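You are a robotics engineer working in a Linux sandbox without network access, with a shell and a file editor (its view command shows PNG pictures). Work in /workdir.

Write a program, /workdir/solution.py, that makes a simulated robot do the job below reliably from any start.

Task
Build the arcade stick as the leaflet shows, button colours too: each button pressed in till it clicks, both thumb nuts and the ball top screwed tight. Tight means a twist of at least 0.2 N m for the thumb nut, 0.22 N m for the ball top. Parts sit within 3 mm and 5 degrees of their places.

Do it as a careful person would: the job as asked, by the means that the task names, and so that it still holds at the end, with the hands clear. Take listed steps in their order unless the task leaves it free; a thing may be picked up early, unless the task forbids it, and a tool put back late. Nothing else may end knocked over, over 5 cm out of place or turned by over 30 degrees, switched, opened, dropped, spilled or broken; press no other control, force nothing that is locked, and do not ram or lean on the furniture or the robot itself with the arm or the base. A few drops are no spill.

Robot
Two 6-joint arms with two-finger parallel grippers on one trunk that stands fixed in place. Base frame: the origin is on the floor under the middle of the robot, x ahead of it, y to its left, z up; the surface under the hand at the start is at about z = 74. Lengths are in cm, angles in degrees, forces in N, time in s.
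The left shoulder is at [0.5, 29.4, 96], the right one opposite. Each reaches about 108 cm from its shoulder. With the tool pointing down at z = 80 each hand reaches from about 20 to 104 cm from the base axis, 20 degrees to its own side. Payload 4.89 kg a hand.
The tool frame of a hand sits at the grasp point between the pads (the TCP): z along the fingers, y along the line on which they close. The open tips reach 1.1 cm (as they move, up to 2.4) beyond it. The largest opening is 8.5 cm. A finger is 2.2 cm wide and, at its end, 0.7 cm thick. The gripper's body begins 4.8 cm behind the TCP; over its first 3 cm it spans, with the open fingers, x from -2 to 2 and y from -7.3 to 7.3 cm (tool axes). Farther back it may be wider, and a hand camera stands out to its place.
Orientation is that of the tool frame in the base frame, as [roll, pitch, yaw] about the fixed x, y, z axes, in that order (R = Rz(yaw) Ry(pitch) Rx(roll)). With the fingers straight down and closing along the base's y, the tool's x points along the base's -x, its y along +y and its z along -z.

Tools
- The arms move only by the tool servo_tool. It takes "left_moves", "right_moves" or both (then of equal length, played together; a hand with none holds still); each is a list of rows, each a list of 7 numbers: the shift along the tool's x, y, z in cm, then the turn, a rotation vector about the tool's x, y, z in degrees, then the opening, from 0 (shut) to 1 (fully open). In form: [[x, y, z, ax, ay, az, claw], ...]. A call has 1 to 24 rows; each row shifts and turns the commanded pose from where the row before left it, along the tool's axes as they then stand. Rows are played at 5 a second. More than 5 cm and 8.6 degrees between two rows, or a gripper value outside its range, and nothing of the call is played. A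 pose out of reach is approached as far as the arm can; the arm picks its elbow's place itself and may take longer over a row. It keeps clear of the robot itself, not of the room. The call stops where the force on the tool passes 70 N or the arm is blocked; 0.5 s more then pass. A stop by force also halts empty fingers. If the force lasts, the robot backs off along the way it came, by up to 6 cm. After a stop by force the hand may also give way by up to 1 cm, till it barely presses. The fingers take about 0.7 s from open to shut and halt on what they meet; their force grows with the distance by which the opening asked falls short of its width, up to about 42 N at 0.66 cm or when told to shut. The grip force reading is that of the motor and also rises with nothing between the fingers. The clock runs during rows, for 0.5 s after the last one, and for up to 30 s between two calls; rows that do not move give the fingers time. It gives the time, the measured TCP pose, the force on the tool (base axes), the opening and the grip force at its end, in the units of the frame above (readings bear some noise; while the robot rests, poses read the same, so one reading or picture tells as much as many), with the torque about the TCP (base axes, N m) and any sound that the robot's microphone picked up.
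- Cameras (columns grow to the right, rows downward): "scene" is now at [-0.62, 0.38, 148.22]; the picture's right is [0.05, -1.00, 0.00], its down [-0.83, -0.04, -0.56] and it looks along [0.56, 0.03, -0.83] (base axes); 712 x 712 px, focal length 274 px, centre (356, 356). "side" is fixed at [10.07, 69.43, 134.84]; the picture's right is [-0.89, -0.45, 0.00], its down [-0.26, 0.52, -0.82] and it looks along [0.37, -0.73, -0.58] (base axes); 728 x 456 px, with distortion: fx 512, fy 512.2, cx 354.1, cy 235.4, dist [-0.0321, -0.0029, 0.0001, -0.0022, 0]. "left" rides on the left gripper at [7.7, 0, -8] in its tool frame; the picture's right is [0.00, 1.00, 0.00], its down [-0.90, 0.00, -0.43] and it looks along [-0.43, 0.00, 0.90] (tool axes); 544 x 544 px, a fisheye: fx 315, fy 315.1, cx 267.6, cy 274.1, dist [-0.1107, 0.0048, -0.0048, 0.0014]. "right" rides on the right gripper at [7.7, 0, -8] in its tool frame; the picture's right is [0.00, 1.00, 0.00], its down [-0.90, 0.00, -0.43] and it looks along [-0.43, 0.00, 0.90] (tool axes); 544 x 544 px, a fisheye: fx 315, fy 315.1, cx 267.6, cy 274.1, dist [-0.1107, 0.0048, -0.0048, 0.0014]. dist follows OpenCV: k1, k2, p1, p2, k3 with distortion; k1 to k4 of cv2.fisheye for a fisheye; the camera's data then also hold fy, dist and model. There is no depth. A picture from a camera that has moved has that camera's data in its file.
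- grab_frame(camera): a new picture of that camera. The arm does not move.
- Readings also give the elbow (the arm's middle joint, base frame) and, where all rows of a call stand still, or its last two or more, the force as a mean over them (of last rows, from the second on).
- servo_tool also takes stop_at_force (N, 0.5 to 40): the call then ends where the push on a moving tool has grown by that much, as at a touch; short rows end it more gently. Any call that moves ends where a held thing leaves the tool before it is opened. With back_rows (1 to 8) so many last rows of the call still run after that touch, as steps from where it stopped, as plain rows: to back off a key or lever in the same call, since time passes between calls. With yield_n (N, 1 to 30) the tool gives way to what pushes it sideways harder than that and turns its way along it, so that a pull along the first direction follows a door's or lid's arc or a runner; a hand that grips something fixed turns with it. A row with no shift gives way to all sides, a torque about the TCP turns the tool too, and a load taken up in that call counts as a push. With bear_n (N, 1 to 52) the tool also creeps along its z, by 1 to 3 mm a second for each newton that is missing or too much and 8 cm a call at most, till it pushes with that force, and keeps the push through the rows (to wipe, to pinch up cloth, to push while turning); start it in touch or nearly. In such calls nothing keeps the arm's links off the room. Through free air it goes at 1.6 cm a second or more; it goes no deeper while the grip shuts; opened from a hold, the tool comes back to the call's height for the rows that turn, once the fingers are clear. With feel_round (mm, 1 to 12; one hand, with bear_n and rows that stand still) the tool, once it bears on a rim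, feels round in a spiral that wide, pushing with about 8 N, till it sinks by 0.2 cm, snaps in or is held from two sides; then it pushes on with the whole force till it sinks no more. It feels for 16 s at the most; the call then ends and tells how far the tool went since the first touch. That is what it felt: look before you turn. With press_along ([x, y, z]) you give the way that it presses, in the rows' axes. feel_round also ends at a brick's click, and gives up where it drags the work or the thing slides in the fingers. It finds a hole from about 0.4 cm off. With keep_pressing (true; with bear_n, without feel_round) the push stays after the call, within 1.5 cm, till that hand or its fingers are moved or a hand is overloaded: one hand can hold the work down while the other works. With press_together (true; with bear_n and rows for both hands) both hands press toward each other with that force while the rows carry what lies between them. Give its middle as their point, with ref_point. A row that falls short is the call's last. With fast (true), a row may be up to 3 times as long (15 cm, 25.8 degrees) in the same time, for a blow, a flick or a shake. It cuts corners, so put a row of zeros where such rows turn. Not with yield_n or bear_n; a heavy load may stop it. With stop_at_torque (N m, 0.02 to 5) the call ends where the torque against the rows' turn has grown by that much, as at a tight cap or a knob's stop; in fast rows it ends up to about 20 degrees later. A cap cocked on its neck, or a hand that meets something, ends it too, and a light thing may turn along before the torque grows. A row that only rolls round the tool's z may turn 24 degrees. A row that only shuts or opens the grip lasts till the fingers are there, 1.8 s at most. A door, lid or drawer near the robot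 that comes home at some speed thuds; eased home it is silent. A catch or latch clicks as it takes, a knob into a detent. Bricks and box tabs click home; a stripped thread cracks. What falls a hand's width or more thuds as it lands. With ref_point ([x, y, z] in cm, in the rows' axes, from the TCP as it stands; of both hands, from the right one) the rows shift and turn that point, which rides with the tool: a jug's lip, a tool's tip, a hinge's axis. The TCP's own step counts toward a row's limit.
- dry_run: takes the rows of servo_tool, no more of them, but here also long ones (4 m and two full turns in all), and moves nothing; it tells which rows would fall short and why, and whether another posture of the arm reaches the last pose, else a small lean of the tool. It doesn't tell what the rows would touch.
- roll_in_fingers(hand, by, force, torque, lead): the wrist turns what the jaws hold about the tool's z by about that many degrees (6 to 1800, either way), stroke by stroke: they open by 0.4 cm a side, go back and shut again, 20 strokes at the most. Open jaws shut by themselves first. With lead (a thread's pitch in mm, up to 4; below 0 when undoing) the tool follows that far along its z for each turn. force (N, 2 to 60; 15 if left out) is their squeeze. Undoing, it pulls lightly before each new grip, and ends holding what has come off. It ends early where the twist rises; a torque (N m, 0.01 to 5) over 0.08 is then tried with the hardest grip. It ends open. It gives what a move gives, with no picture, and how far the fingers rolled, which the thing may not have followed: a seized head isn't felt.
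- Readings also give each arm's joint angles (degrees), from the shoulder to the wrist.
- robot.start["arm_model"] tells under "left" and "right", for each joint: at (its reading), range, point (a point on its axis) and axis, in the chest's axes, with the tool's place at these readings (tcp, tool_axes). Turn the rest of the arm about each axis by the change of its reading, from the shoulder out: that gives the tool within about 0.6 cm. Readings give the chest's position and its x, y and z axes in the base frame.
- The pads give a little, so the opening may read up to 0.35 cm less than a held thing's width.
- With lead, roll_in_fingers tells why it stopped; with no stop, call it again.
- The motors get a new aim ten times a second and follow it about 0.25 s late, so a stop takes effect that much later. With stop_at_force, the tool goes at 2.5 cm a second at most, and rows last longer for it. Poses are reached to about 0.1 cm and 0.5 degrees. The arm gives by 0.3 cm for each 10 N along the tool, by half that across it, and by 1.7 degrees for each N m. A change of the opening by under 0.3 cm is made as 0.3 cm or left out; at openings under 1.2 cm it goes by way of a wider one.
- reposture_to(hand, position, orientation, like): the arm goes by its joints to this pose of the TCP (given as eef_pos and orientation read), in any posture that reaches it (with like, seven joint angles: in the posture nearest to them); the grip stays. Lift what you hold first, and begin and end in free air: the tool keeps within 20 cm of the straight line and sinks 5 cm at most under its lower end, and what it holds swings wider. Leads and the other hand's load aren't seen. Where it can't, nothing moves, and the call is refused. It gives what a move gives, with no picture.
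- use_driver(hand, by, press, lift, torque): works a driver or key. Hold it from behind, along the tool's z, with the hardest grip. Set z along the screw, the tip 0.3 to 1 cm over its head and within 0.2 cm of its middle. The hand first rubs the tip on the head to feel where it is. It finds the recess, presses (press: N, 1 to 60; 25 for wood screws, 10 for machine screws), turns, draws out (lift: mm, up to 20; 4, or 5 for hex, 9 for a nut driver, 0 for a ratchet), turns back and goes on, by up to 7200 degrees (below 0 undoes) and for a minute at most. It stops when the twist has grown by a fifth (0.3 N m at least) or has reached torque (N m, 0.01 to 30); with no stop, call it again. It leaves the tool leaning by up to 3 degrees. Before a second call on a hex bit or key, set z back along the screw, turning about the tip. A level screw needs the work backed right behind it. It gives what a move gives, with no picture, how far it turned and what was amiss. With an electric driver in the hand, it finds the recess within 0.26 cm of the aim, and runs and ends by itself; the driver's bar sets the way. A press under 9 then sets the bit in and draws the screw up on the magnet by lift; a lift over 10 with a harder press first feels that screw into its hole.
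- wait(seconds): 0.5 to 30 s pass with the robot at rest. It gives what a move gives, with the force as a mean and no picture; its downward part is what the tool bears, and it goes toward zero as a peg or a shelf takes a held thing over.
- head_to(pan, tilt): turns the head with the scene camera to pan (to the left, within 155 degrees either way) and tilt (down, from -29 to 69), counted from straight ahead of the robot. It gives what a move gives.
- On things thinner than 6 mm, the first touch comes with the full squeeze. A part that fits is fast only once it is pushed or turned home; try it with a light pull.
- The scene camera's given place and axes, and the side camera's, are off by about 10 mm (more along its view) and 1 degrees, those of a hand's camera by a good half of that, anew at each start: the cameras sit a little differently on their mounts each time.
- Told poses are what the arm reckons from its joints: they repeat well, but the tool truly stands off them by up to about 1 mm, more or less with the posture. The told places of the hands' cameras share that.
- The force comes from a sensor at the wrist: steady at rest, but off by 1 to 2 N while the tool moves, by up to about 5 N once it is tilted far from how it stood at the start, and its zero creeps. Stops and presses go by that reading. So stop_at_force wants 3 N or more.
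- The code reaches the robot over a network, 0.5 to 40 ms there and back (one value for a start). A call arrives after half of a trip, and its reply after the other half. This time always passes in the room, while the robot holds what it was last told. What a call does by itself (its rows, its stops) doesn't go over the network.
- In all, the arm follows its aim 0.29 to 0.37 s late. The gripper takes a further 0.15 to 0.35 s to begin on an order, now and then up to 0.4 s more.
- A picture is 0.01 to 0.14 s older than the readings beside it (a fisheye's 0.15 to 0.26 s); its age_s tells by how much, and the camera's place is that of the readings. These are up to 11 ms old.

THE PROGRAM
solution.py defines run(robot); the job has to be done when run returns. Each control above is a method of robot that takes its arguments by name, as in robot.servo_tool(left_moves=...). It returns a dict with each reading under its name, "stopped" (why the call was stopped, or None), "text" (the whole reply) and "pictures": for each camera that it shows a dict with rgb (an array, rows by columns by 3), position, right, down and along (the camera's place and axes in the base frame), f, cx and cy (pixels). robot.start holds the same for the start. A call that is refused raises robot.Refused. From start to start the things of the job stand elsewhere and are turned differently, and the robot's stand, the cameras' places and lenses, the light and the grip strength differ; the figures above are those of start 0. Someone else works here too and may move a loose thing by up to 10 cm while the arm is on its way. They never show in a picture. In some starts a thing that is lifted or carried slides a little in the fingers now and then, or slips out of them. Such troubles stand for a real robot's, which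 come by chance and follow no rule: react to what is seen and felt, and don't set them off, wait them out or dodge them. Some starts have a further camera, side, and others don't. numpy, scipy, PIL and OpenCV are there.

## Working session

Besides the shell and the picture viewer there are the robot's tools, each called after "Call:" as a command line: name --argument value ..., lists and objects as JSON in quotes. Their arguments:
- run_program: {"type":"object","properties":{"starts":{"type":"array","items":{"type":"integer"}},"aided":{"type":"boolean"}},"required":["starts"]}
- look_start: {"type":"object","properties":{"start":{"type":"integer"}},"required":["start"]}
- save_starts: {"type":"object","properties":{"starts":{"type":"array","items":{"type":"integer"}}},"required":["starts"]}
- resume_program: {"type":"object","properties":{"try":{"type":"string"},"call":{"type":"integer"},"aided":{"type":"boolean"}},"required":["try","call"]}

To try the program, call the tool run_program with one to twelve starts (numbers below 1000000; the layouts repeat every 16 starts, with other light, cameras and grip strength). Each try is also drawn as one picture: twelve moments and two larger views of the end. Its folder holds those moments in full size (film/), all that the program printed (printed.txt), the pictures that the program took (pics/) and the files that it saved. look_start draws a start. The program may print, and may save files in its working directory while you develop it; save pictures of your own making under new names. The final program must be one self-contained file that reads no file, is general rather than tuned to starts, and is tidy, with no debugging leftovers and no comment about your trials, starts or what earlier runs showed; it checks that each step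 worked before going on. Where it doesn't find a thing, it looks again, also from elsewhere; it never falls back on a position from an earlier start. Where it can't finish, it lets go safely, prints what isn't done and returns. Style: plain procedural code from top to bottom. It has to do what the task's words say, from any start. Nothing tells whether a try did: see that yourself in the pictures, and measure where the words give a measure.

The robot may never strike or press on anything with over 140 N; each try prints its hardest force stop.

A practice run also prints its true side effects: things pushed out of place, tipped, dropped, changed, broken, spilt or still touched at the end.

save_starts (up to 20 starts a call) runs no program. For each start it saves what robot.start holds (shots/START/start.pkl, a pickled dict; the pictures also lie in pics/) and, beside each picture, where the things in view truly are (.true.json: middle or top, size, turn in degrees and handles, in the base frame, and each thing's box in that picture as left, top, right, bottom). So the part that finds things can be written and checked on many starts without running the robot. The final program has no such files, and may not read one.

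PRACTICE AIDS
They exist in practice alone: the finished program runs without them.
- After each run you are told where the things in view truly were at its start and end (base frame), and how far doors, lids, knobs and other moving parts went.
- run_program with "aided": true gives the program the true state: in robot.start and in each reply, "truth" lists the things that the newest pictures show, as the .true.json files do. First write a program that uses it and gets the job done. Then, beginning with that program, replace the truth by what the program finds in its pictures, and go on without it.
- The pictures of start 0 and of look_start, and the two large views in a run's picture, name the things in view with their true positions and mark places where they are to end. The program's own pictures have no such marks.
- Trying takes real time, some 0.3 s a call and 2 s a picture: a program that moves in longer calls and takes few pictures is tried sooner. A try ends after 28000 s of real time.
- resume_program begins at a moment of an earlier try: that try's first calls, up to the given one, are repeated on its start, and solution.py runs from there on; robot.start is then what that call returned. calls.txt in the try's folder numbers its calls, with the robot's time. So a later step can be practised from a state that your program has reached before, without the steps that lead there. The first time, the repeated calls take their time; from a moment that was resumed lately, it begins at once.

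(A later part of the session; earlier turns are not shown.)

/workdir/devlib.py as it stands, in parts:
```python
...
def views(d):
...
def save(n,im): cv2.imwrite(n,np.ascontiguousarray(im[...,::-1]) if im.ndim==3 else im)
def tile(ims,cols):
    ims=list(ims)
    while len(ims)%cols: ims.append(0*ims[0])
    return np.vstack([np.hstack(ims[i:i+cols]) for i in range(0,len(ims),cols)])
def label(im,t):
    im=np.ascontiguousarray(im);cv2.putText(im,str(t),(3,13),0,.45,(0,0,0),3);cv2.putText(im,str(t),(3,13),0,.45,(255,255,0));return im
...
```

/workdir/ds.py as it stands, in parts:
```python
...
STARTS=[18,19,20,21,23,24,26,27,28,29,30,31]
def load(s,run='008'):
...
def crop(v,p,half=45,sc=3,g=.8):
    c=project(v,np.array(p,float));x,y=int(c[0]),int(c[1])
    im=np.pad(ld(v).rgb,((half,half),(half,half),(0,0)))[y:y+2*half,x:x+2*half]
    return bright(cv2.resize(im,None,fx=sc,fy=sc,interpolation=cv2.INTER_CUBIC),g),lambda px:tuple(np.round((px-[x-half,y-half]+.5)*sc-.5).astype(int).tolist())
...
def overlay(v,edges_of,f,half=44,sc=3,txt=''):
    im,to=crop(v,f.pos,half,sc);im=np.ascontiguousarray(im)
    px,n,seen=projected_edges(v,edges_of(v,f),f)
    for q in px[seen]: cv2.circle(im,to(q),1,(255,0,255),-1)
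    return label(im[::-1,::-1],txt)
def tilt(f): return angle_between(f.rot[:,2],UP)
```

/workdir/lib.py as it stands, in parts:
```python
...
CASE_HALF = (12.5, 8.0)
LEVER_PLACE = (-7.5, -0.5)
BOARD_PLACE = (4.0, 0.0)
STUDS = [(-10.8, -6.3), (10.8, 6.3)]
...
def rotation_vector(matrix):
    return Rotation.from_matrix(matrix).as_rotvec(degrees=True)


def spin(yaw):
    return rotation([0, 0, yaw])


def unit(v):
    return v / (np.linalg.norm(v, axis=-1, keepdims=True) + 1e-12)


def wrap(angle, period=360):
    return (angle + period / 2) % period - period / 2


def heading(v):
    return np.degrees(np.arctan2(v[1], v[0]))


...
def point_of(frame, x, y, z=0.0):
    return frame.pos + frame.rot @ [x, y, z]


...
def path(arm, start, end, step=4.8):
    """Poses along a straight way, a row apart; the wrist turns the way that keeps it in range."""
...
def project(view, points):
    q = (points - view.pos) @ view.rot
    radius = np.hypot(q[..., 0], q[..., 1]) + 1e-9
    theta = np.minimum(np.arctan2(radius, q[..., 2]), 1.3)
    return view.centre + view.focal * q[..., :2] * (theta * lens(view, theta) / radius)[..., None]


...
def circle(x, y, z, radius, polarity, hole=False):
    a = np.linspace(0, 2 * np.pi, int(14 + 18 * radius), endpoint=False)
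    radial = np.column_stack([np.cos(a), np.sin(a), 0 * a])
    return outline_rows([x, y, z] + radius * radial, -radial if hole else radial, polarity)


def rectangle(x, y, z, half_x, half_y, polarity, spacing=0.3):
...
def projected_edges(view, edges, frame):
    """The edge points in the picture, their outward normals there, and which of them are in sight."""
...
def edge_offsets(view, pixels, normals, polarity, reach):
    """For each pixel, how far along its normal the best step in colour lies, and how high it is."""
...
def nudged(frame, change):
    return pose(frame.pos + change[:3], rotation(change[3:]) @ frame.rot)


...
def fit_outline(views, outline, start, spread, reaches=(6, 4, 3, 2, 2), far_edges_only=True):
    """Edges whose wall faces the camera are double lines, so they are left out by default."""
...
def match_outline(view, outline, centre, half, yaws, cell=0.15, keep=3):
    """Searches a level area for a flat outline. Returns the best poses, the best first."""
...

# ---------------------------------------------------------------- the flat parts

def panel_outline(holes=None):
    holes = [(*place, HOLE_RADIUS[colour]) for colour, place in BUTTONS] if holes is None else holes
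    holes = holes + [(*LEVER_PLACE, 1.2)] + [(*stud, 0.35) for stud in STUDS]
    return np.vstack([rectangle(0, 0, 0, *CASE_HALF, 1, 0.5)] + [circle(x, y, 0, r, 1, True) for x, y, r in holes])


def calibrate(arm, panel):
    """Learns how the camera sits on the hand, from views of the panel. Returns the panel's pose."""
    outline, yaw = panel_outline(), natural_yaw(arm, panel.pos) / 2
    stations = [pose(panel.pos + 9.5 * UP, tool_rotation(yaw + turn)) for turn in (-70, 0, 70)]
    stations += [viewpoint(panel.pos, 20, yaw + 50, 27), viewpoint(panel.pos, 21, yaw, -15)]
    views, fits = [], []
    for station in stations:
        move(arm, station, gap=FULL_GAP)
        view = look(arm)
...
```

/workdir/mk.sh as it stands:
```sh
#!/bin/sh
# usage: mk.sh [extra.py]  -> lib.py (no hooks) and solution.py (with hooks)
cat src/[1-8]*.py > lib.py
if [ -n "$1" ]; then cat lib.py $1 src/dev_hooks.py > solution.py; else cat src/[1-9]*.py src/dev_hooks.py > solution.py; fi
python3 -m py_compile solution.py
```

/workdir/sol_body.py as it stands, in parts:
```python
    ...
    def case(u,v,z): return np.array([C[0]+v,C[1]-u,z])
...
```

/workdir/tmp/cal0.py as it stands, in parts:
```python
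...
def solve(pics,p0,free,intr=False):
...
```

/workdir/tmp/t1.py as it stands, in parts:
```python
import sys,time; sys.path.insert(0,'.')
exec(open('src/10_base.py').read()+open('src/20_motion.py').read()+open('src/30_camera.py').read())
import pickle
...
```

View /workdir/tmp/a.png

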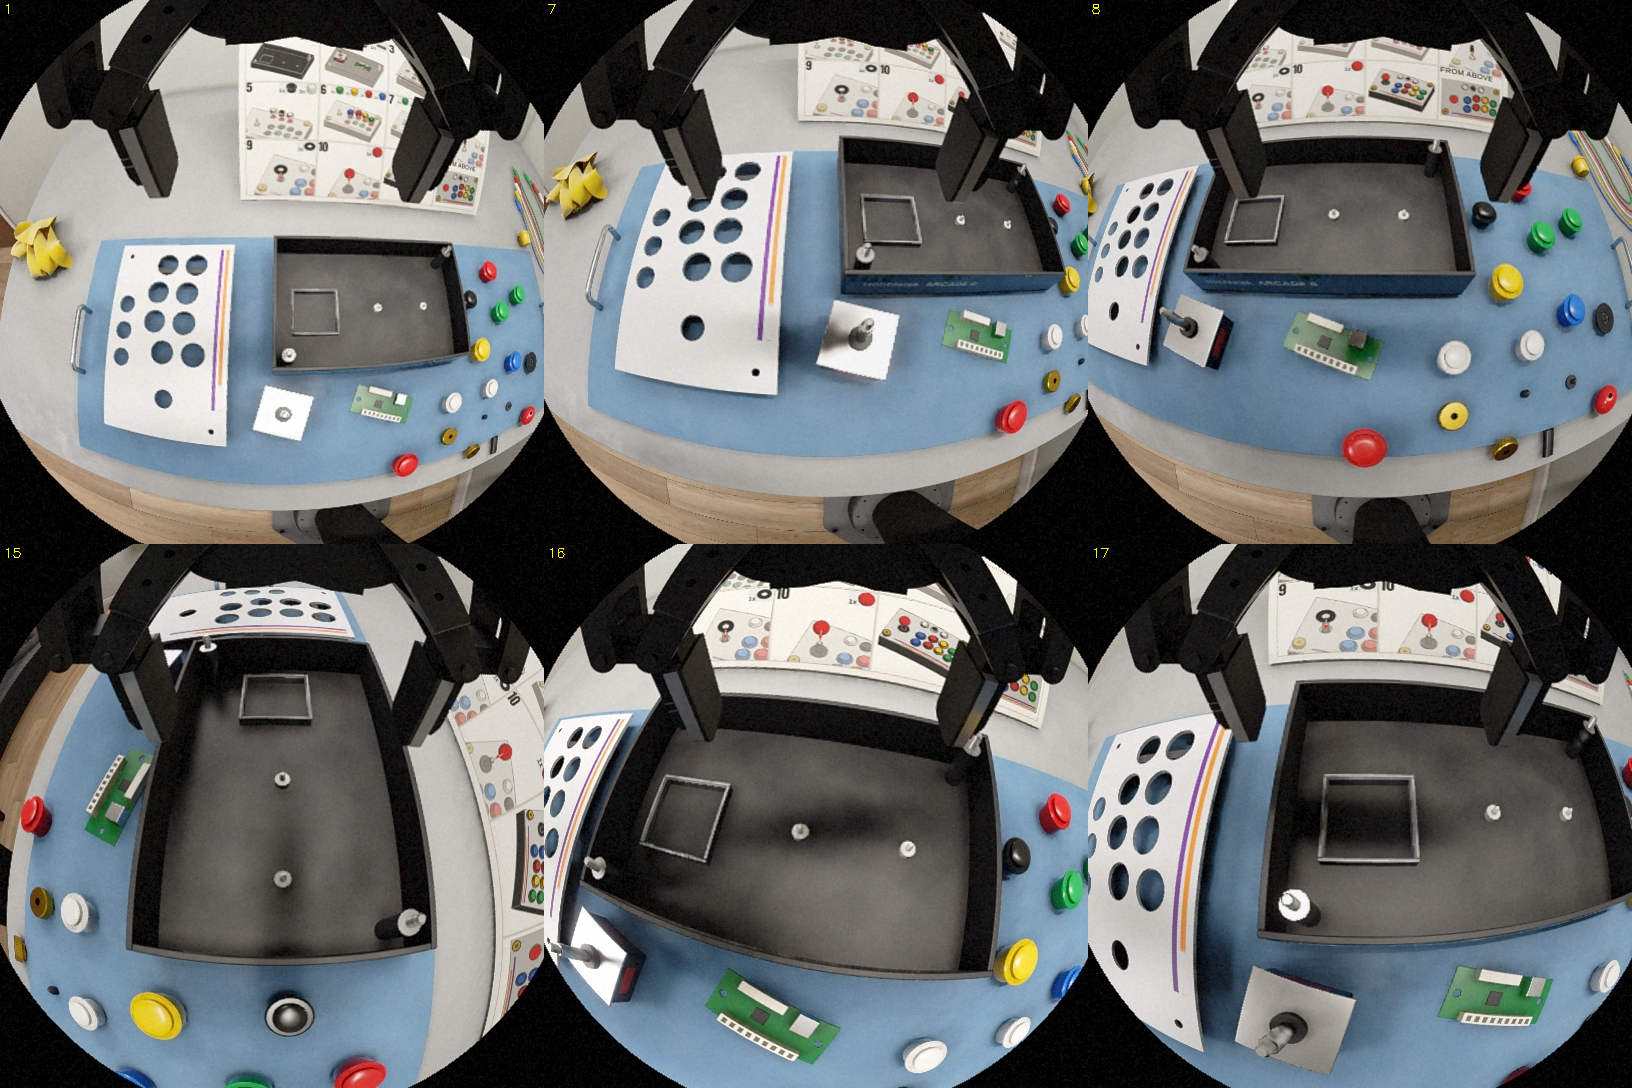

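```bash
cd /workdir && cat > tmp/l1.py <<'E'
import sys; sys.path.insert(0,'/workdir')
from ds import *
ims=[]
for s in (18,21,24):
    D=load(s)
    for i in (9,10,11,12):
        v=D.V[i]; t=[t for t in v.truth if t['name']=='lever unit'][0]
        im,_=crop(v,t['centre'],90,2,.6); ims.append(label(im[::-1,::-1],'%d %d y%.0f tool%.0f'%(s,i,t['yaw'],heading(-v.tool.rot[:,0]))))
save('tmp/a.png',tile(ims,4))
E
python3 tmp/l1.py; ls tmp | head -80
```

```text
P.png
Q.png
a.png
b.png
b0.py
c1.pk
c2.pk
cal0.npy
cal0.py
cal3.npy
cal5.npy
cls.py
cls2.py
g1.py
g2.py
g3.py
l1.py
lay.py
leaf.py
m0.png
m1.png
mont.py
o1
o2
prof.py
sh.py
t1.py
tr.py
```

View /workdir/tmp/a.png

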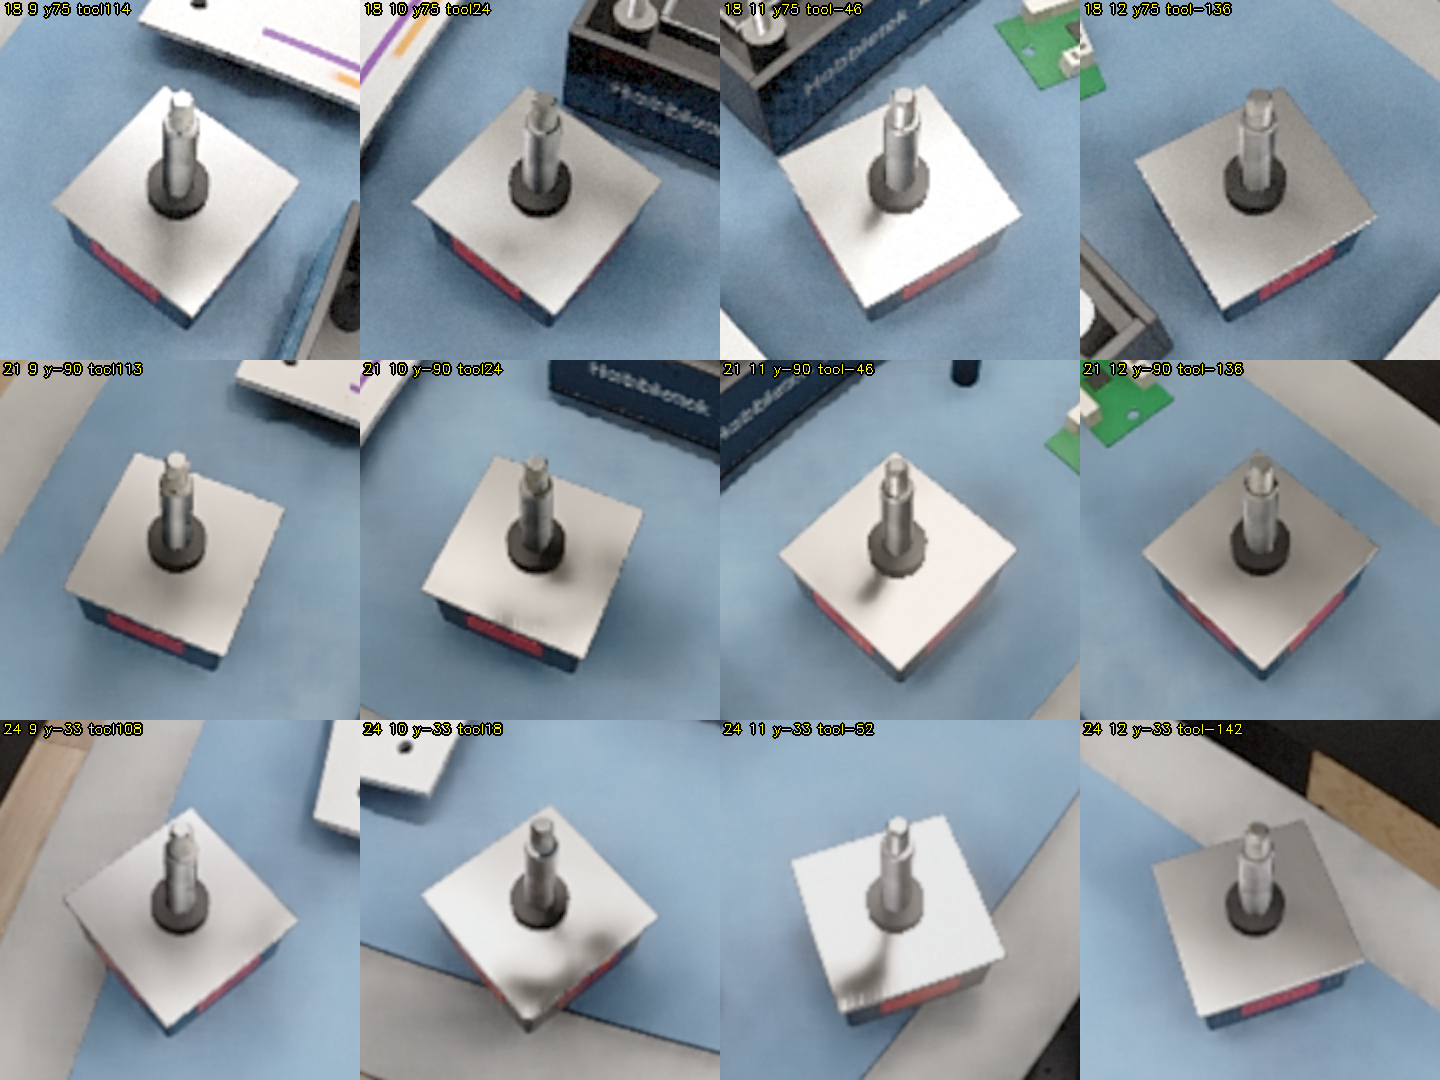

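```bash
cd /workdir && python3 - <<'E'
s=open('src/30_camera.py').read()
i=s.index('# ---------------------------------------------------------------- the flat parts')
open('src/30_camera.py','w').write(s[:i])
open('src/35_flat.py','w').write(s[i:].replace('''def calibrate(''','''CASE_OUTLINE = np.vstack([rectangle(0, 0, 0, *CASE_HALF, -1, 0.5), rectangle(*LEVER_PLACE, -3.1, 2.8, 2.8, 1)]
                         + [circle(*stud, 0, 0.7, 1) for stud in STUDS]
                         + [circle(BOARD_PLACE[0] + x, 0, -3.5, 0.5, 1) for x in (-3.4, 3.4)])
LEVER_OUTLINE = np.vstack([rectangle(0, 0, 0, 2.65, 2.65, 0, 0.2)])
BOARD_OUTLINE = np.vstack([rectangle(0, 0, 0, 4.0, 1.8, 0, 0.2), rectangle(0.1, -1.37, 0.95, 2.7, 0.37, 1, 0.2),
                           rectangle(-1.02, 1.45, 0.95, 1.57, 0.35, 1, 0.2), rectangle(1.92, 1.15, 1.0, 0.67, 0.65, 0, 0.2)]
                          + [circle(x, 0, 0, 0.28, 0, True) for x in (-3.4, 3.4)])


def calibrate('''))
E
./mk.sh exp2.py; cat > tmp/f1.py <<'E'
import sys,time; sys.path.insert(0,'/workdir')
from ds import *
import lib
def ov(v,o,f,half,sc,txt,far=True):
    return overlay(v,lambda v,fr:o[(unit((v.pos-fr.pos)@fr.rot-o[:,:3])*o[:,3:6]).sum(1)<(.05 if far else 2)],f,half,sc,txt)
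ims=[]
for s in STARTS:
    D=load(s);v=ld(D.V[1]);t=time.time()
    P=match_outline(v,panel_outline(),[52,28,76.8],(20,18),np.arange(0,360,3),.25)
    F=[fit_outline([v],panel_outline(),p,[1,1,1,2,2,3]) for p in P]
    print(s,'panel',[('%.2f'%f.support) for f in F],(F[0].pos-D.case.pos-[-4.5,25.5,-2.5]).round(1),'%.1f s'%(time.time()-t),end=' | ')
    for i in (1,8):
        v=ld(D.V[i]);P=match_outline(v,CASE_OUTLINE[CASE_OUTLINE[:,2]==0],[56,5,79.3],(18,18),np.arange(0,360,3),.25,4)
        F=[fit_outline([v],CASE_OUTLINE,p,[1,1,1,2,2,3]) for p in P];f=max(F,key=lambda f:f.support)
        print('case',[('%.2f'%f.support) for f in F],(f.pos-D.case.pos).round(1),rotation_vector(f.rot).round(0),end=' ')
    print()
    if s<21:
        for i in (15,16,17):
            v=ld(D.V[i]);f=fit_outline([v],CASE_OUTLINE,D.case,[.3,.3,.1,.2,.2,1]);ims.append(ov(v,CASE_OUTLINE,f,230,1.2,'%.2f %s %.2f'%(f.support,(f.pos-D.case.pos).round(2),heading(f.rot[:,0]))))
save('tmp/a.png',tile(ims,3))
E
export OMP_NUM_THREADS=1; python3 tmp/f1.py
```

```text
18 panel ['1.00', '0.41', '0.40'] [ 0.3 -0.3  0.8] 0.9 s | case ['0.58', '0.74', '0.12', '0.14'] [ 0.3 -0.7  0.1] [  1.  -0. -91.] case ['0.57', '0.95', '0.18', '0.18'] [-0.  -0.1 -0. ] [  0.   0. -90.] 
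19 panel ['1.00', '0.34', '0.31'] [-0.2 -0.3  0.3] 0.9 s | case ['0.37', '0.73', '0.21', '0.38'] [ 0.1 -0.4 -0.1] [  0.  -1. -89.] case ['0.51', '0.93', '0.37', '0.44'] [ 0.  -0.1 -0. ] [ -0.  -0. -90.] 
20 panel ['1.00', '0.37', '0.39'] [-0.3  0.8 -0.1] 0.9 s | case ['0.58', '0.94', '0.19', '0.23'] [-0.3  0.6 -0.2] [  1.  -1. -90.] case ['0.48', '0.78', '0.18', '0.22'] [-0.1  0.   0. ] [  0.  -0. -90.] 
21 panel ['1.00', '0.40', '0.44'] [ 0.4  0.1 -0.3] 0.9 s | case ['0.65', '0.92', '0.25', '0.19'] [ 0.3  0.1 -0.3] [ -1.   1. -90.] case ['0.51', '0.90', '0.24', '0.38'] [ 0.  -0.1  0. ] [  0.   0. -91.] 
23 panel ['1.00', '0.36', '0.32'] [-0.2 -0.1 -0.4] 1.0 s | case ['0.46', '0.80', '0.16', '0.20'] [-0.1 -0.4 -0.4] [  1.   1. -90.] case ['0.46', '0.88', '0.14', '0.11'] [-0.1 -0.2 -0. ] [  1.   0. -90.] 
24 panel ['1.00', '0.35', '0.33'] [ 0.1 -0.5 -0.6] 0.9 s | case ['0.44', '0.64', '0.18', '0.26'] [ 0.2 -0.8 -0.9] [ -0.   0. -90.] case ['0.53', '0.96', '0.18', '0.17'] [ 0.1 -0.1 -0.1] [ -0.   0. -90.] 
26 panel ['1.00', '0.36', '0.31'] [ 0.4  0.3 -1.1] 0.9 s | case ['0.49', '0.71', '0.16', '0.15'] [ 0.4  0.2 -1.4] [ -0.  -0. -90.] case ['0.50', '0.92', '0.32', '0.41'] [ 0.1  0.1 -0. ] [ -0.  -0. -90.] 
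27 panel ['1.00', '0.40', '0.40'] [-0.   0.3 -0.4] 0.8 s | case ['0.57', '0.79', '0.12', '0.40'] [ 0.3  0.1 -0.8] [  0.   0. -90.] case ['0.50', '0.97', '0.28', '0.28'] [ 0.1 -0.1 -0.1] [ -0.   0. -90.] 
28 panel ['1.00', '0.39', '0.39'] [-0.5  0.   0.6] 0.9 s | case ['0.54', '0.91', '0.37', '0.55'] [-0.6  0.   0.8] [ -0.  -0. -90.] case ['0.48', '0.96', '0.35', '0.33'] [-0.1 -0.1 -0.1] [ -0.   0. -90.] 
29 panel ['1.00', '0.34', '0.32'] [-0.6  0.5 -0.2] 0.8 s | case ['0.49', '0.70', '0.09', '0.11'] [-0.3  0.3 -0.8] [ -1.  -0. -90.] case ['0.55', '0.93', '0.09', '0.11'] [ 0.2  0.  -0. ] [  0.   0. -90.] 
30 panel ['1.00', '0.34', '0.33'] [-0.1 -0.1  0.6] 0.9 s | case ['0.58', '0.66', '0.33', '0.33'] [ 0.1 -0.4  0. ] [ -0.   0. -90.] case ['0.48', '0.86', '0.31', '0.25'] [-0.1  0.  -0. ] [  1.  -0. -90.] 
31 panel ['1.00', '0.36', '0.40'] [ 0.2 -1.   0.4] 0.8 s | case ['0.54', '0.80', '0.30', '0.27'] [ 0.6 -1.3  0.3] [ -1.  -1. -90.] case ['0.57', '0.97', '0.17', '0.15'] [ 0.2 -0.2 -0.1] [ -0.   0. -90.] 
```

View /workdir/tmp/a.png

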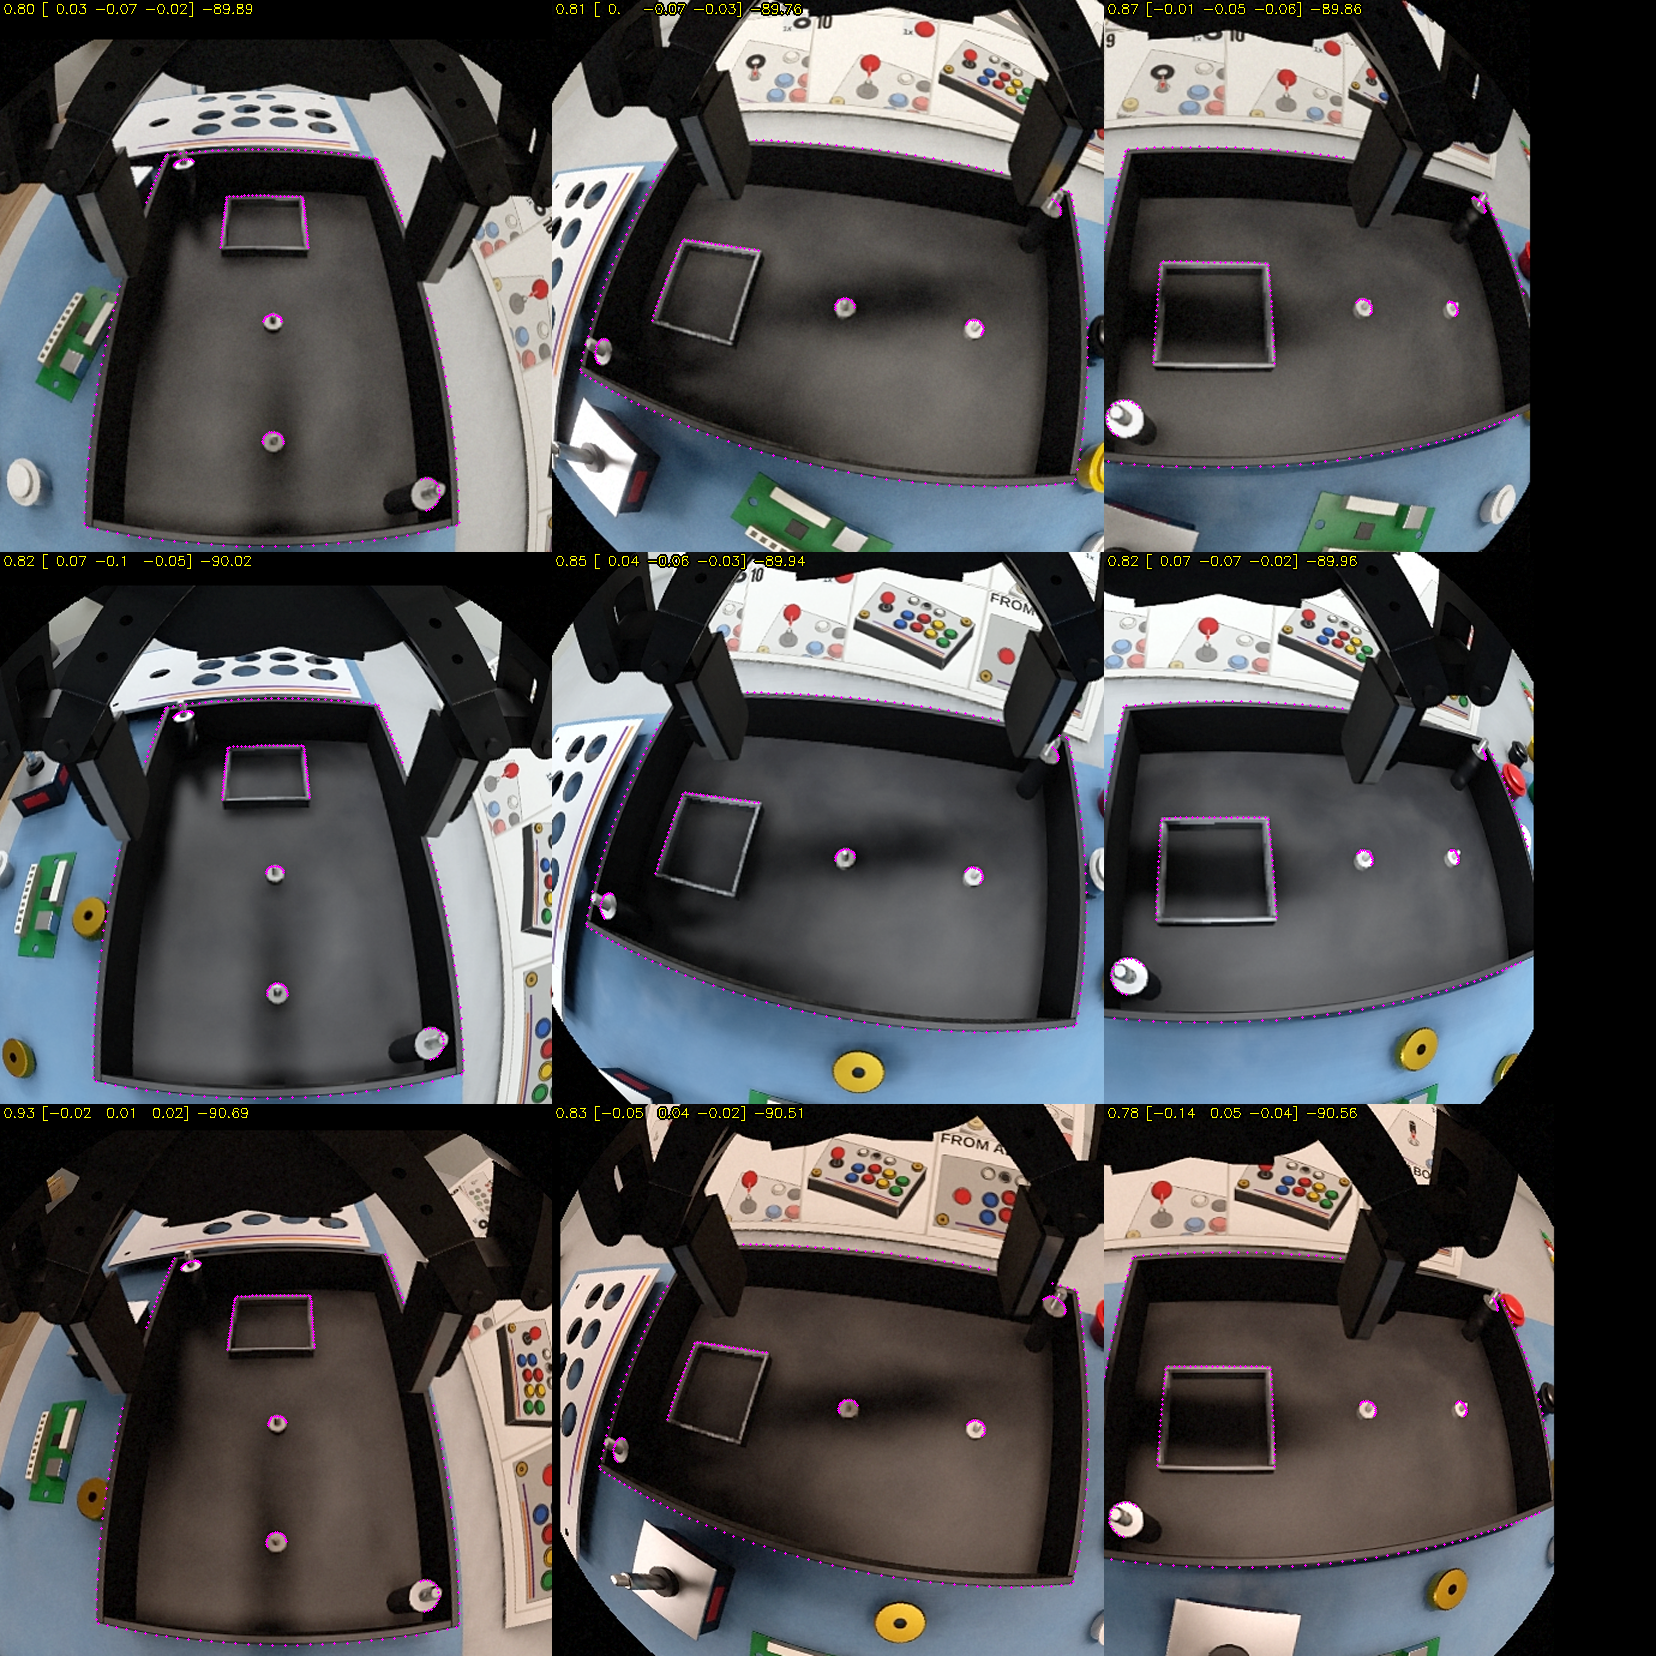

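```bash
cd /workdir && cat > tmp/f2.py <<'E'
import sys,time; sys.path.insert(0,'/workdir')
from ds import *
# joint estimate of the case's dimensions
def mk(p):
    hx,hy,fz,fh,fu,fv,cz,cr,pz,pr,pu,pd,su,sv=p
    parts=[rectangle(0,0,0,12.5,8,-1,.5),rectangle(*LEVER_PLACE,-3.1,2.8,2.8,1)]+[circle(*s,0,.7,1) for s in STUDS]+[circle(4+x,0,-3.5,.5,1) for x in(-3.4,3.4)]
    parts[0][:,:2]*=[hx/12.5,hy/8]
    parts[1][:,:2]=(parts[1][:,:2]-LEVER_PLACE)*fh/2.8+[fu,fv];parts[1][:,2]=fz
    for q,s in zip(parts[2:4],STUDS): q[:,:2]=(q[:,:2]-s)*cr/.7+np.sign(s)*[su,sv];q[:,2]=cz
    for q,x in zip(parts[4:],(-1,1)): q[:,:2]=(q[:,:2]-[4+x*3.4,0])*pr/.5+[pu+x*pd,0];q[:,2]=pz
    return np.vstack(parts)
p=np.array([12.5,8,-3.1,2.8,-7.5,-.5,0,.7,-3.5,.5,4,3.4,10.8,6.3])
S=[]
for s in STARTS:
    D=load(s);S.append(([ld(D.V[i]) for i in (7,8,15,16,17)],D.case))
for it in range(3):
    o=mk(p);M=[];sup=[]
    for k,(vs,c) in enumerate(S):
        for v in vs:
            f=fit_outline([v],o,c,[.3,.3,.1,.3,.3,1]);sup.append(f.support)
            far=(unit((v.pos-f.pos)@f.rot-o[:,:3])*o[:,3:6]).sum(1)<.05
            px,n,seen=projected_edges(v,o,f);m=seen&far
            off,h=edge_offsets(v,px[m],n[m],o[m,9],2);idx=np.where(m)[0][h>8]
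            M.append((v,f,idx,n[idx],(px[idx]*n[idx]).sum(1)+off[h>8]))
    def res(p,dx=np.zeros(6)):
        o=mk(p);return [(project(v,o[i,:3]@nudged(f,dx).rot.T+f.pos+dx[:3])*n).sum(1)-g for v,f,i,n,g in M]
    r=res(p);Jp=[np.array(x) for x in zip(*[[(a-b)/.01 for a,b in zip(res(p+.01*e),r)] for e in np.eye(len(p))])]
    Jx=[np.array(x) for x in zip(*[[(a-b)/.01 for a,b in zip(res(p,.01*e),r)] for e in np.eye(6)])]
    H=np.eye(len(p))*1;g=np.zeros(len(p))
    for rr,a,b,(v,f,*_) in zip(r,Jp,Jx,M):
        w=1/(1+(rr/.5)**2);pr=np.diag([0,0,1/.03**2,1/.15**2,1/.15**2,0])*2;cur=np.r_[0,0,f.pos[2]-79.3,rotation_vector(f.rot@spin(90))[:2],0]
        Hxx=b*w@b.T+pr;Hpx=a*w@b.T
        H+=a*w@a.T-Hpx@np.linalg.solve(Hxx,Hpx.T);g+=a*w@rr-Hpx@np.linalg.solve(Hxx,b*w@rr+pr@cur)
    p=p-np.linalg.solve(H,g);print(np.mean(sup).round(3),p.round(3))
E
export OMP_NUM_THREADS=1; python3 tmp/f2.py &
cat > tmp/f3.py <<'E'
import sys,time; sys.path.insert(0,'/workdir')
from ds import *
def ov(v,o,f,half,sc,txt,far=True):
    return overlay(v,lambda v,fr:o[(unit((v.pos-fr.pos)@fr.rot-o[:,:3])*o[:,3:6]).sum(1)<(.05 if far else 2)],f,half,sc,txt)
ims=[]
for s in STARTS:
    D=load(s)
    for name,o,z,yaws,ids in (('lever unit',LEVER_OUTLINE,77.7,np.arange(0,90,4),(7,8,10,11)),('encoder board',BOARD_OUTLINE,74.76,np.arange(0,360,4),(7,8,13,14))):
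        t=[t for t in D.V[ids[2]].truth if t['name']==name][0];print(s,name[:3],end=' ');t0=time.time()
        for i in ids:
            v=ld(D.V[i]);c=point_of(D.case,-2,-17);c[2]=z
            P=match_outline(v,o[o[:,2]==0],c,(12,18),yaws,.15,6)
            F=[fit_outline([v],o,p,[.5,.5,.2,1,1,4],far_edges_only=name[0]=='e') for p in P];F.sort(key=lambda f:-f.count*f.support);f=F[0]
            print('%.2f/%d %.2f/%d'%(F[0].support,F[0].count,F[1].support,F[1].count),(f.pos-[*t['centre'][:2],z]).round(1),'%.1f'%wrap(heading(f.rot[:,0])-t['yaw'],90 if name[0]=='l' else 360),end=' | ')
            if i==ids[2]: ims.append(ov(v,o,f,90,1.5,s,name[0]=='e'))
        print('%.1fs'%(time.time()-t0))
save('tmp/a.png',tile(ims,6))
E
python3 tmp/f3.py; wait
```

```text
0.856 [12.469  7.987 -3.025  2.788 -7.467 -0.491  0.053  0.685 -3.396  0.475
  3.989  3.387 10.76   6.276]
0.855 [12.467  7.987 -3.009  2.785 -7.463 -0.492  0.064  0.682 -3.374  0.471
  3.989  3.385 10.755  6.273]
0.855 [12.466  7.987 -3.005  2.785 -7.462 -0.492  0.067  0.681 -3.367  0.47
  3.989  3.385 10.754  6.273]
18 lev 0.98/106 0.50/54 [ 0.1 -0.1 -0.2] 0.4 | 0.96/104 0.51/55 [-0.  -0.  -0.1] 0.6 | 0.96/104 0.53/56 [ 0.1 -0.  -0.2] 0.6 | 0.96/104 0.44/47 [ 0.1 -0.1 -0.2] 0.5 | 0.8s
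18 enc 0.69/101 0.68/100 [ 0.1 -0.1 -0. ] -179.3 | 0.68/113 0.56/93 [-0.1 -0.1  0.1] 0.8 | 0.61/89 0.61/89 [0.  0.  0.1] -179.3 | 0.68/119 0.60/104 [-0.1 -0.1  0.2] 0.9 | 1.6s
19 lev 1.00/108 1.00/108 [ 0.  -0.1 -0.2] -0.3 | 0.98/106 0.37/40 [ 0.  -0.  -0.2] -0.2 | 0.94/101 0.51/55 [ 0.2 -0.1 -0.2] 0.1 | 0.96/104 0.68/50 [ 0.1 -0.1 -0.2] -0.1 | 0.7s
19 enc 0.88/184 0.79/170 [ 0.1 -0.   0.1] -180.0 | 0.81/202 0.77/186 [ 0.  -0.1  0. ] -0.1 | 0.73/154 0.70/150 [0.1 0.  0.2] 179.9 | 0.66/114 0.62/111 [-0.  -0.   0.1] 0.0 | 1.6s
20 lev 1.00/108 1.00/108 [-0.1  0.  -0.2] -0.6 | 0.96/104 0.96/104 [ 0.   0.2 -0.2] 0.0 | 0.96/104 0.52/56 [ 0.1  0.1 -0.2] -0.4 | 0.99/107 0.99/107 [ 0.  -0.  -0.2] -0.4 | 0.7s
20 enc 0.87/193 0.87/182 [-0.2  0.3  0.1] -0.3 | 0.85/215 0.69/168 [-0.1  0.1 -0.1] -0.3 | 0.65/95 0.61/89 [-0.1  0.1  0.2] -0.4 | 0.74/134 0.65/112 [-0.1  0.   0.1] -0.7 | 1.6s
21 lev 1.00/108 1.00/108 [-0.   0.1 -0.1] -0.5 | 0.96/104 0.96/104 [ 0.2  0.3 -0.2] -0.5 | 0.96/104 0.96/104 [ 0.1  0.1 -0.2] -0.6 | 0.97/105 0.97/105 [ 0.  -0.  -0.2] -0.7 | 0.7s
21 enc 0.87/193 0.88/185 [-0.2  0.3  0.1] -0.9 | 0.88/243 0.88/211 [-0.   0.2  0. ] -1.0 | 0.62/91 0.60/87 [-0.1  0.1  0.2] -0.6 | 0.65/115 0.62/108 [-0.1  0.1  0.1] -1.5 | 1.6s
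23 lev 1.00/108 1.00/108 [-0.1 -0.1 -0.2] -0.3 | 0.96/104 0.58/63 [ 0.   0.1 -0.1] 0.1 | 0.95/103 0.94/102 [ 0.   0.  -0.3] -0.1 | 0.96/104 0.96/104 [-0.  -0.1 -0.2] -0.3 | 0.7s
23 enc 0.88/128 0.64/94 [-0.2 -0.   0.1] -0.9 | 0.86/199 0.70/170 [-0.  -0.1  0. ] -1.2 | 0.60/100 0.38/63 [-0.2  0.   0. ] 178.1 | 0.55/91 0.40/66 [-0.5  0.2  0. ] -0.6 | 1.6s
24 lev 1.00/108 0.50/54 [ 0.  -0.1 -0.3] 0.0 | 0.96/104 0.60/65 [ 0.   0.  -0.1] 0.1 | 0.93/100 0.51/48 [ 0.2 -0.  -0.2] 0.4 | 0.97/105 0.55/59 [ 0.2 -0.1 -0.2] 0.1 | 0.7s
24 enc 0.96/227 0.83/198 [0.1 0.1 0.2] 0.3 | 0.82/196 0.61/154 [ 0.1 -0.1 -0. ] -0.0 | 0.78/165 0.61/131 [0.1 0.1 0.2] 0.1 | 0.69/124 0.60/103 [ 0.  -0.   0.1] 0.3 | 1.6s
26 lev 1.00/108 0.62/67 [ 0.1 -0.  -0.2] -0.4 | 1.00/108 0.50/54 [ 0.1  0.1 -0.2] -0.2 | 0.97/105 0.53/57 [ 0.2  0.1 -0.2] 0.0 | 0.97/105 0.59/58 [ 0.1 -0.1 -0.2] -0.3 | 0.7s
26 enc 0.87/183 0.81/175 [0.1 0.2 0.2] -179.8 | 0.84/208 0.72/173 [ 0.1  0.  -0.1] -0.1 | 0.62/134 0.67/112 [0.  0.1 0.1] 0.0 | 0.66/118 0.62/107 [0.  0.1 0.1] 0.5 | 1.4s
27 lev 1.00/108 0.50/54 [ 0.  -0.1 -0.2] -0.4 | 0.96/104 0.51/55 [ 0.1  0.  -0.1] -0.3 | 0.90/97 0.69/56 [ 0.1  0.  -0.2] -0.4 | 0.96/104 0.50/54 [ 0.1 -0.1 -0.2] -0.6 | 0.6s
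27 enc 0.91/192 0.83/178 [-0.   0.1  0.2] 180.0 | 0.83/206 0.72/172 [-0.  -0.1 -0. ] -0.2 | 0.64/93 0.61/90 [ 0.  -0.   0.1] 179.8 | 0.69/124 0.62/107 [-0.1 -0.   0.1] -0.5 | 1.2s
28 lev 1.00/108 0.50/54 [-0.  -0.3 -0.2] 0.2 | 0.97/105 0.52/56 [-0.2 -0.1 -0.2] 0.3 | 0.93/100 0.71/51 [ 0.  -0.1 -0.2] 0.2 | 0.97/105 0.50/54 [ 0.  -0.2 -0.2] 0.1 | 0.5s
28 enc 0.90/189 0.86/190 [ 0.1 -0.2  0.2] -179.3 | 0.82/208 0.78/188 [-0.2 -0.2  0.1] 0.6 | 0.66/96 0.64/94 [-0.1 -0.1  0.1] -179.5 | 0.67/120 0.61/105 [-0.2 -0.1  0.1] 0.7 | 1.2s
29 lev 1.00/108 1.00/108 [ 0.2  0.1 -0.1] 0.2 | 0.95/103 0.95/103 [ 0.2  0.2 -0.2] 0.5 | 0.96/104 0.95/103 [ 0.3  0.1 -0.2] 0.3 | 1.00/108 1.00/108 [ 0.2  0.  -0.2] 0.3 | 0.6s
29 enc 0.90/188 0.85/189 [0.1 0.3 0.2] -179.9 | 0.87/222 0.85/206 [0.1 0.1 0. ] -0.2 | 0.61/132 0.60/99 [0.1 0.1 0.1] -0.1 | 0.71/128 0.68/117 [0.1 0.1 0.1] -0.4 | 1.3s
30 lev 1.00/108 1.00/108 [-0.1  0.  -0. ] -0.0 | 0.97/105 0.97/105 [-0.1  0.1 -0.2] 0.4 | 0.96/104 0.96/104 [ 0.   0.1 -0.2] 0.0 | 0.94/102 0.94/102 [-0.  -0.  -0.1] 0.0 | 0.6s
30 enc 0.87/182 0.84/180 [-0.1  0.2  0.1] -179.6 | 0.78/194 0.70/169 [-0.1  0.1 -0.1] 0.3 | 0.72/152 0.61/132 [-0.2  0.1  0.1] -179.7 | 0.65/117 0.60/103 [-0.2  0.   0.1] 0.3 | 1.2s
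31 lev 0.96/104 0.60/65 [ 0.2 -0.1 -0.3] -0.2 | 0.94/101 0.51/55 [ 0.2  0.  -0.2] 0.0 | 0.94/102 0.45/49 [ 0.3 -0.  -0.2] 0.0 | 0.97/105 0.50/54 [ 0.3 -0.2 -0.2] -0.1 | 0.4s
31 enc 0.75/110 0.60/88 [0.2 0.  0. ] 0.5 | 0.79/198 0.75/185 [ 0.2 -0.1  0.1] 0.3 | 0.86/190 0.72/151 [0.2 0.  0.2] 0.3 | 0.76/133 0.66/114 [ 0.2 -0.1  0. ] 0.2 | 0.9s
```

View /workdir/tmp/a.png

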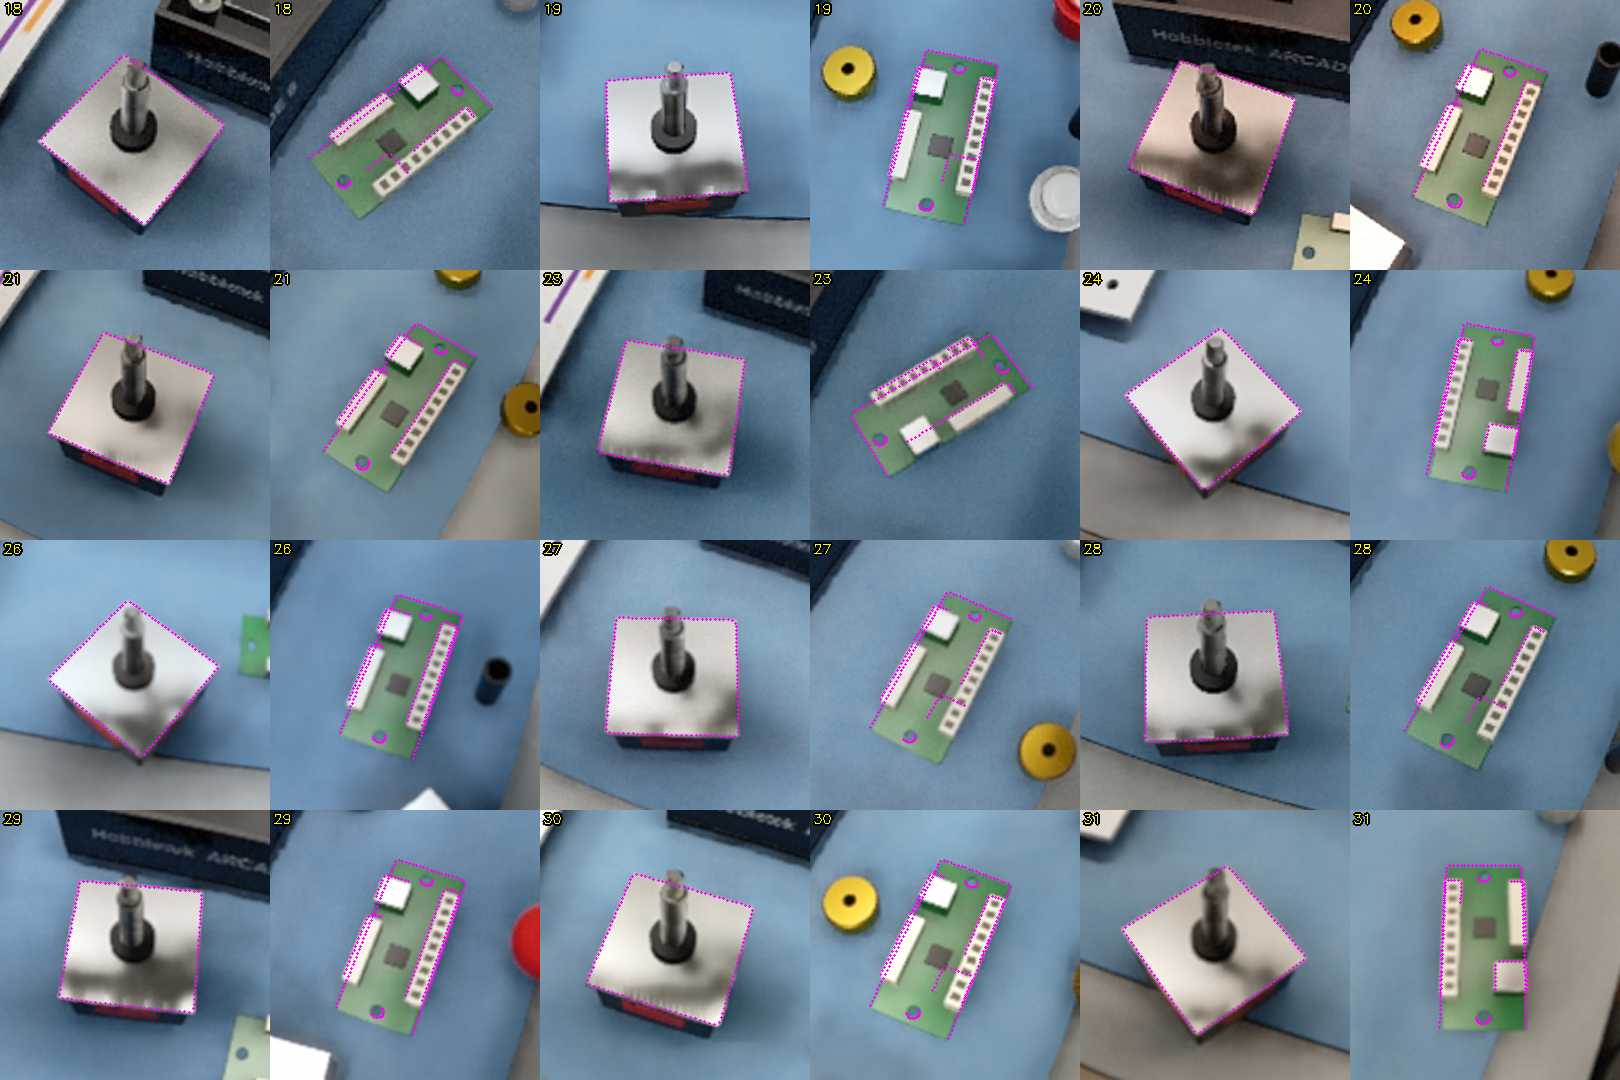

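```bash
cd /workdir && cat > tmp/odd.py <<'E'
import sys; sys.path.insert(0,'/workdir')
from ds import *
O=pickle.load(open('tmp/c1.pk','rb'))+pickle.load(open('tmp/c2.pk','rb'))
ims=[];DD={}
for s,k,t,fs in O:
    f=fs[0]
    if (t and t['tilt']>5) or (not t and f.support>.5 and tilt(f)>15):
        D=DD.setdefault(s,load(s));v=D.pairs[k].views[0]
        im,_=crop(v,f.pos,130,1.25,.7);ims.append(label(im[::-1,::-1],'%d/%d %s t%.0f/%s low%.1f'%(s,k,f.shape[:8],tilt(f),t and round(t['tilt']),f.low)))
save('tmp/a.png',tile(ims,5))
E
python3 tmp/odd.py
```

```text
(no output)
```

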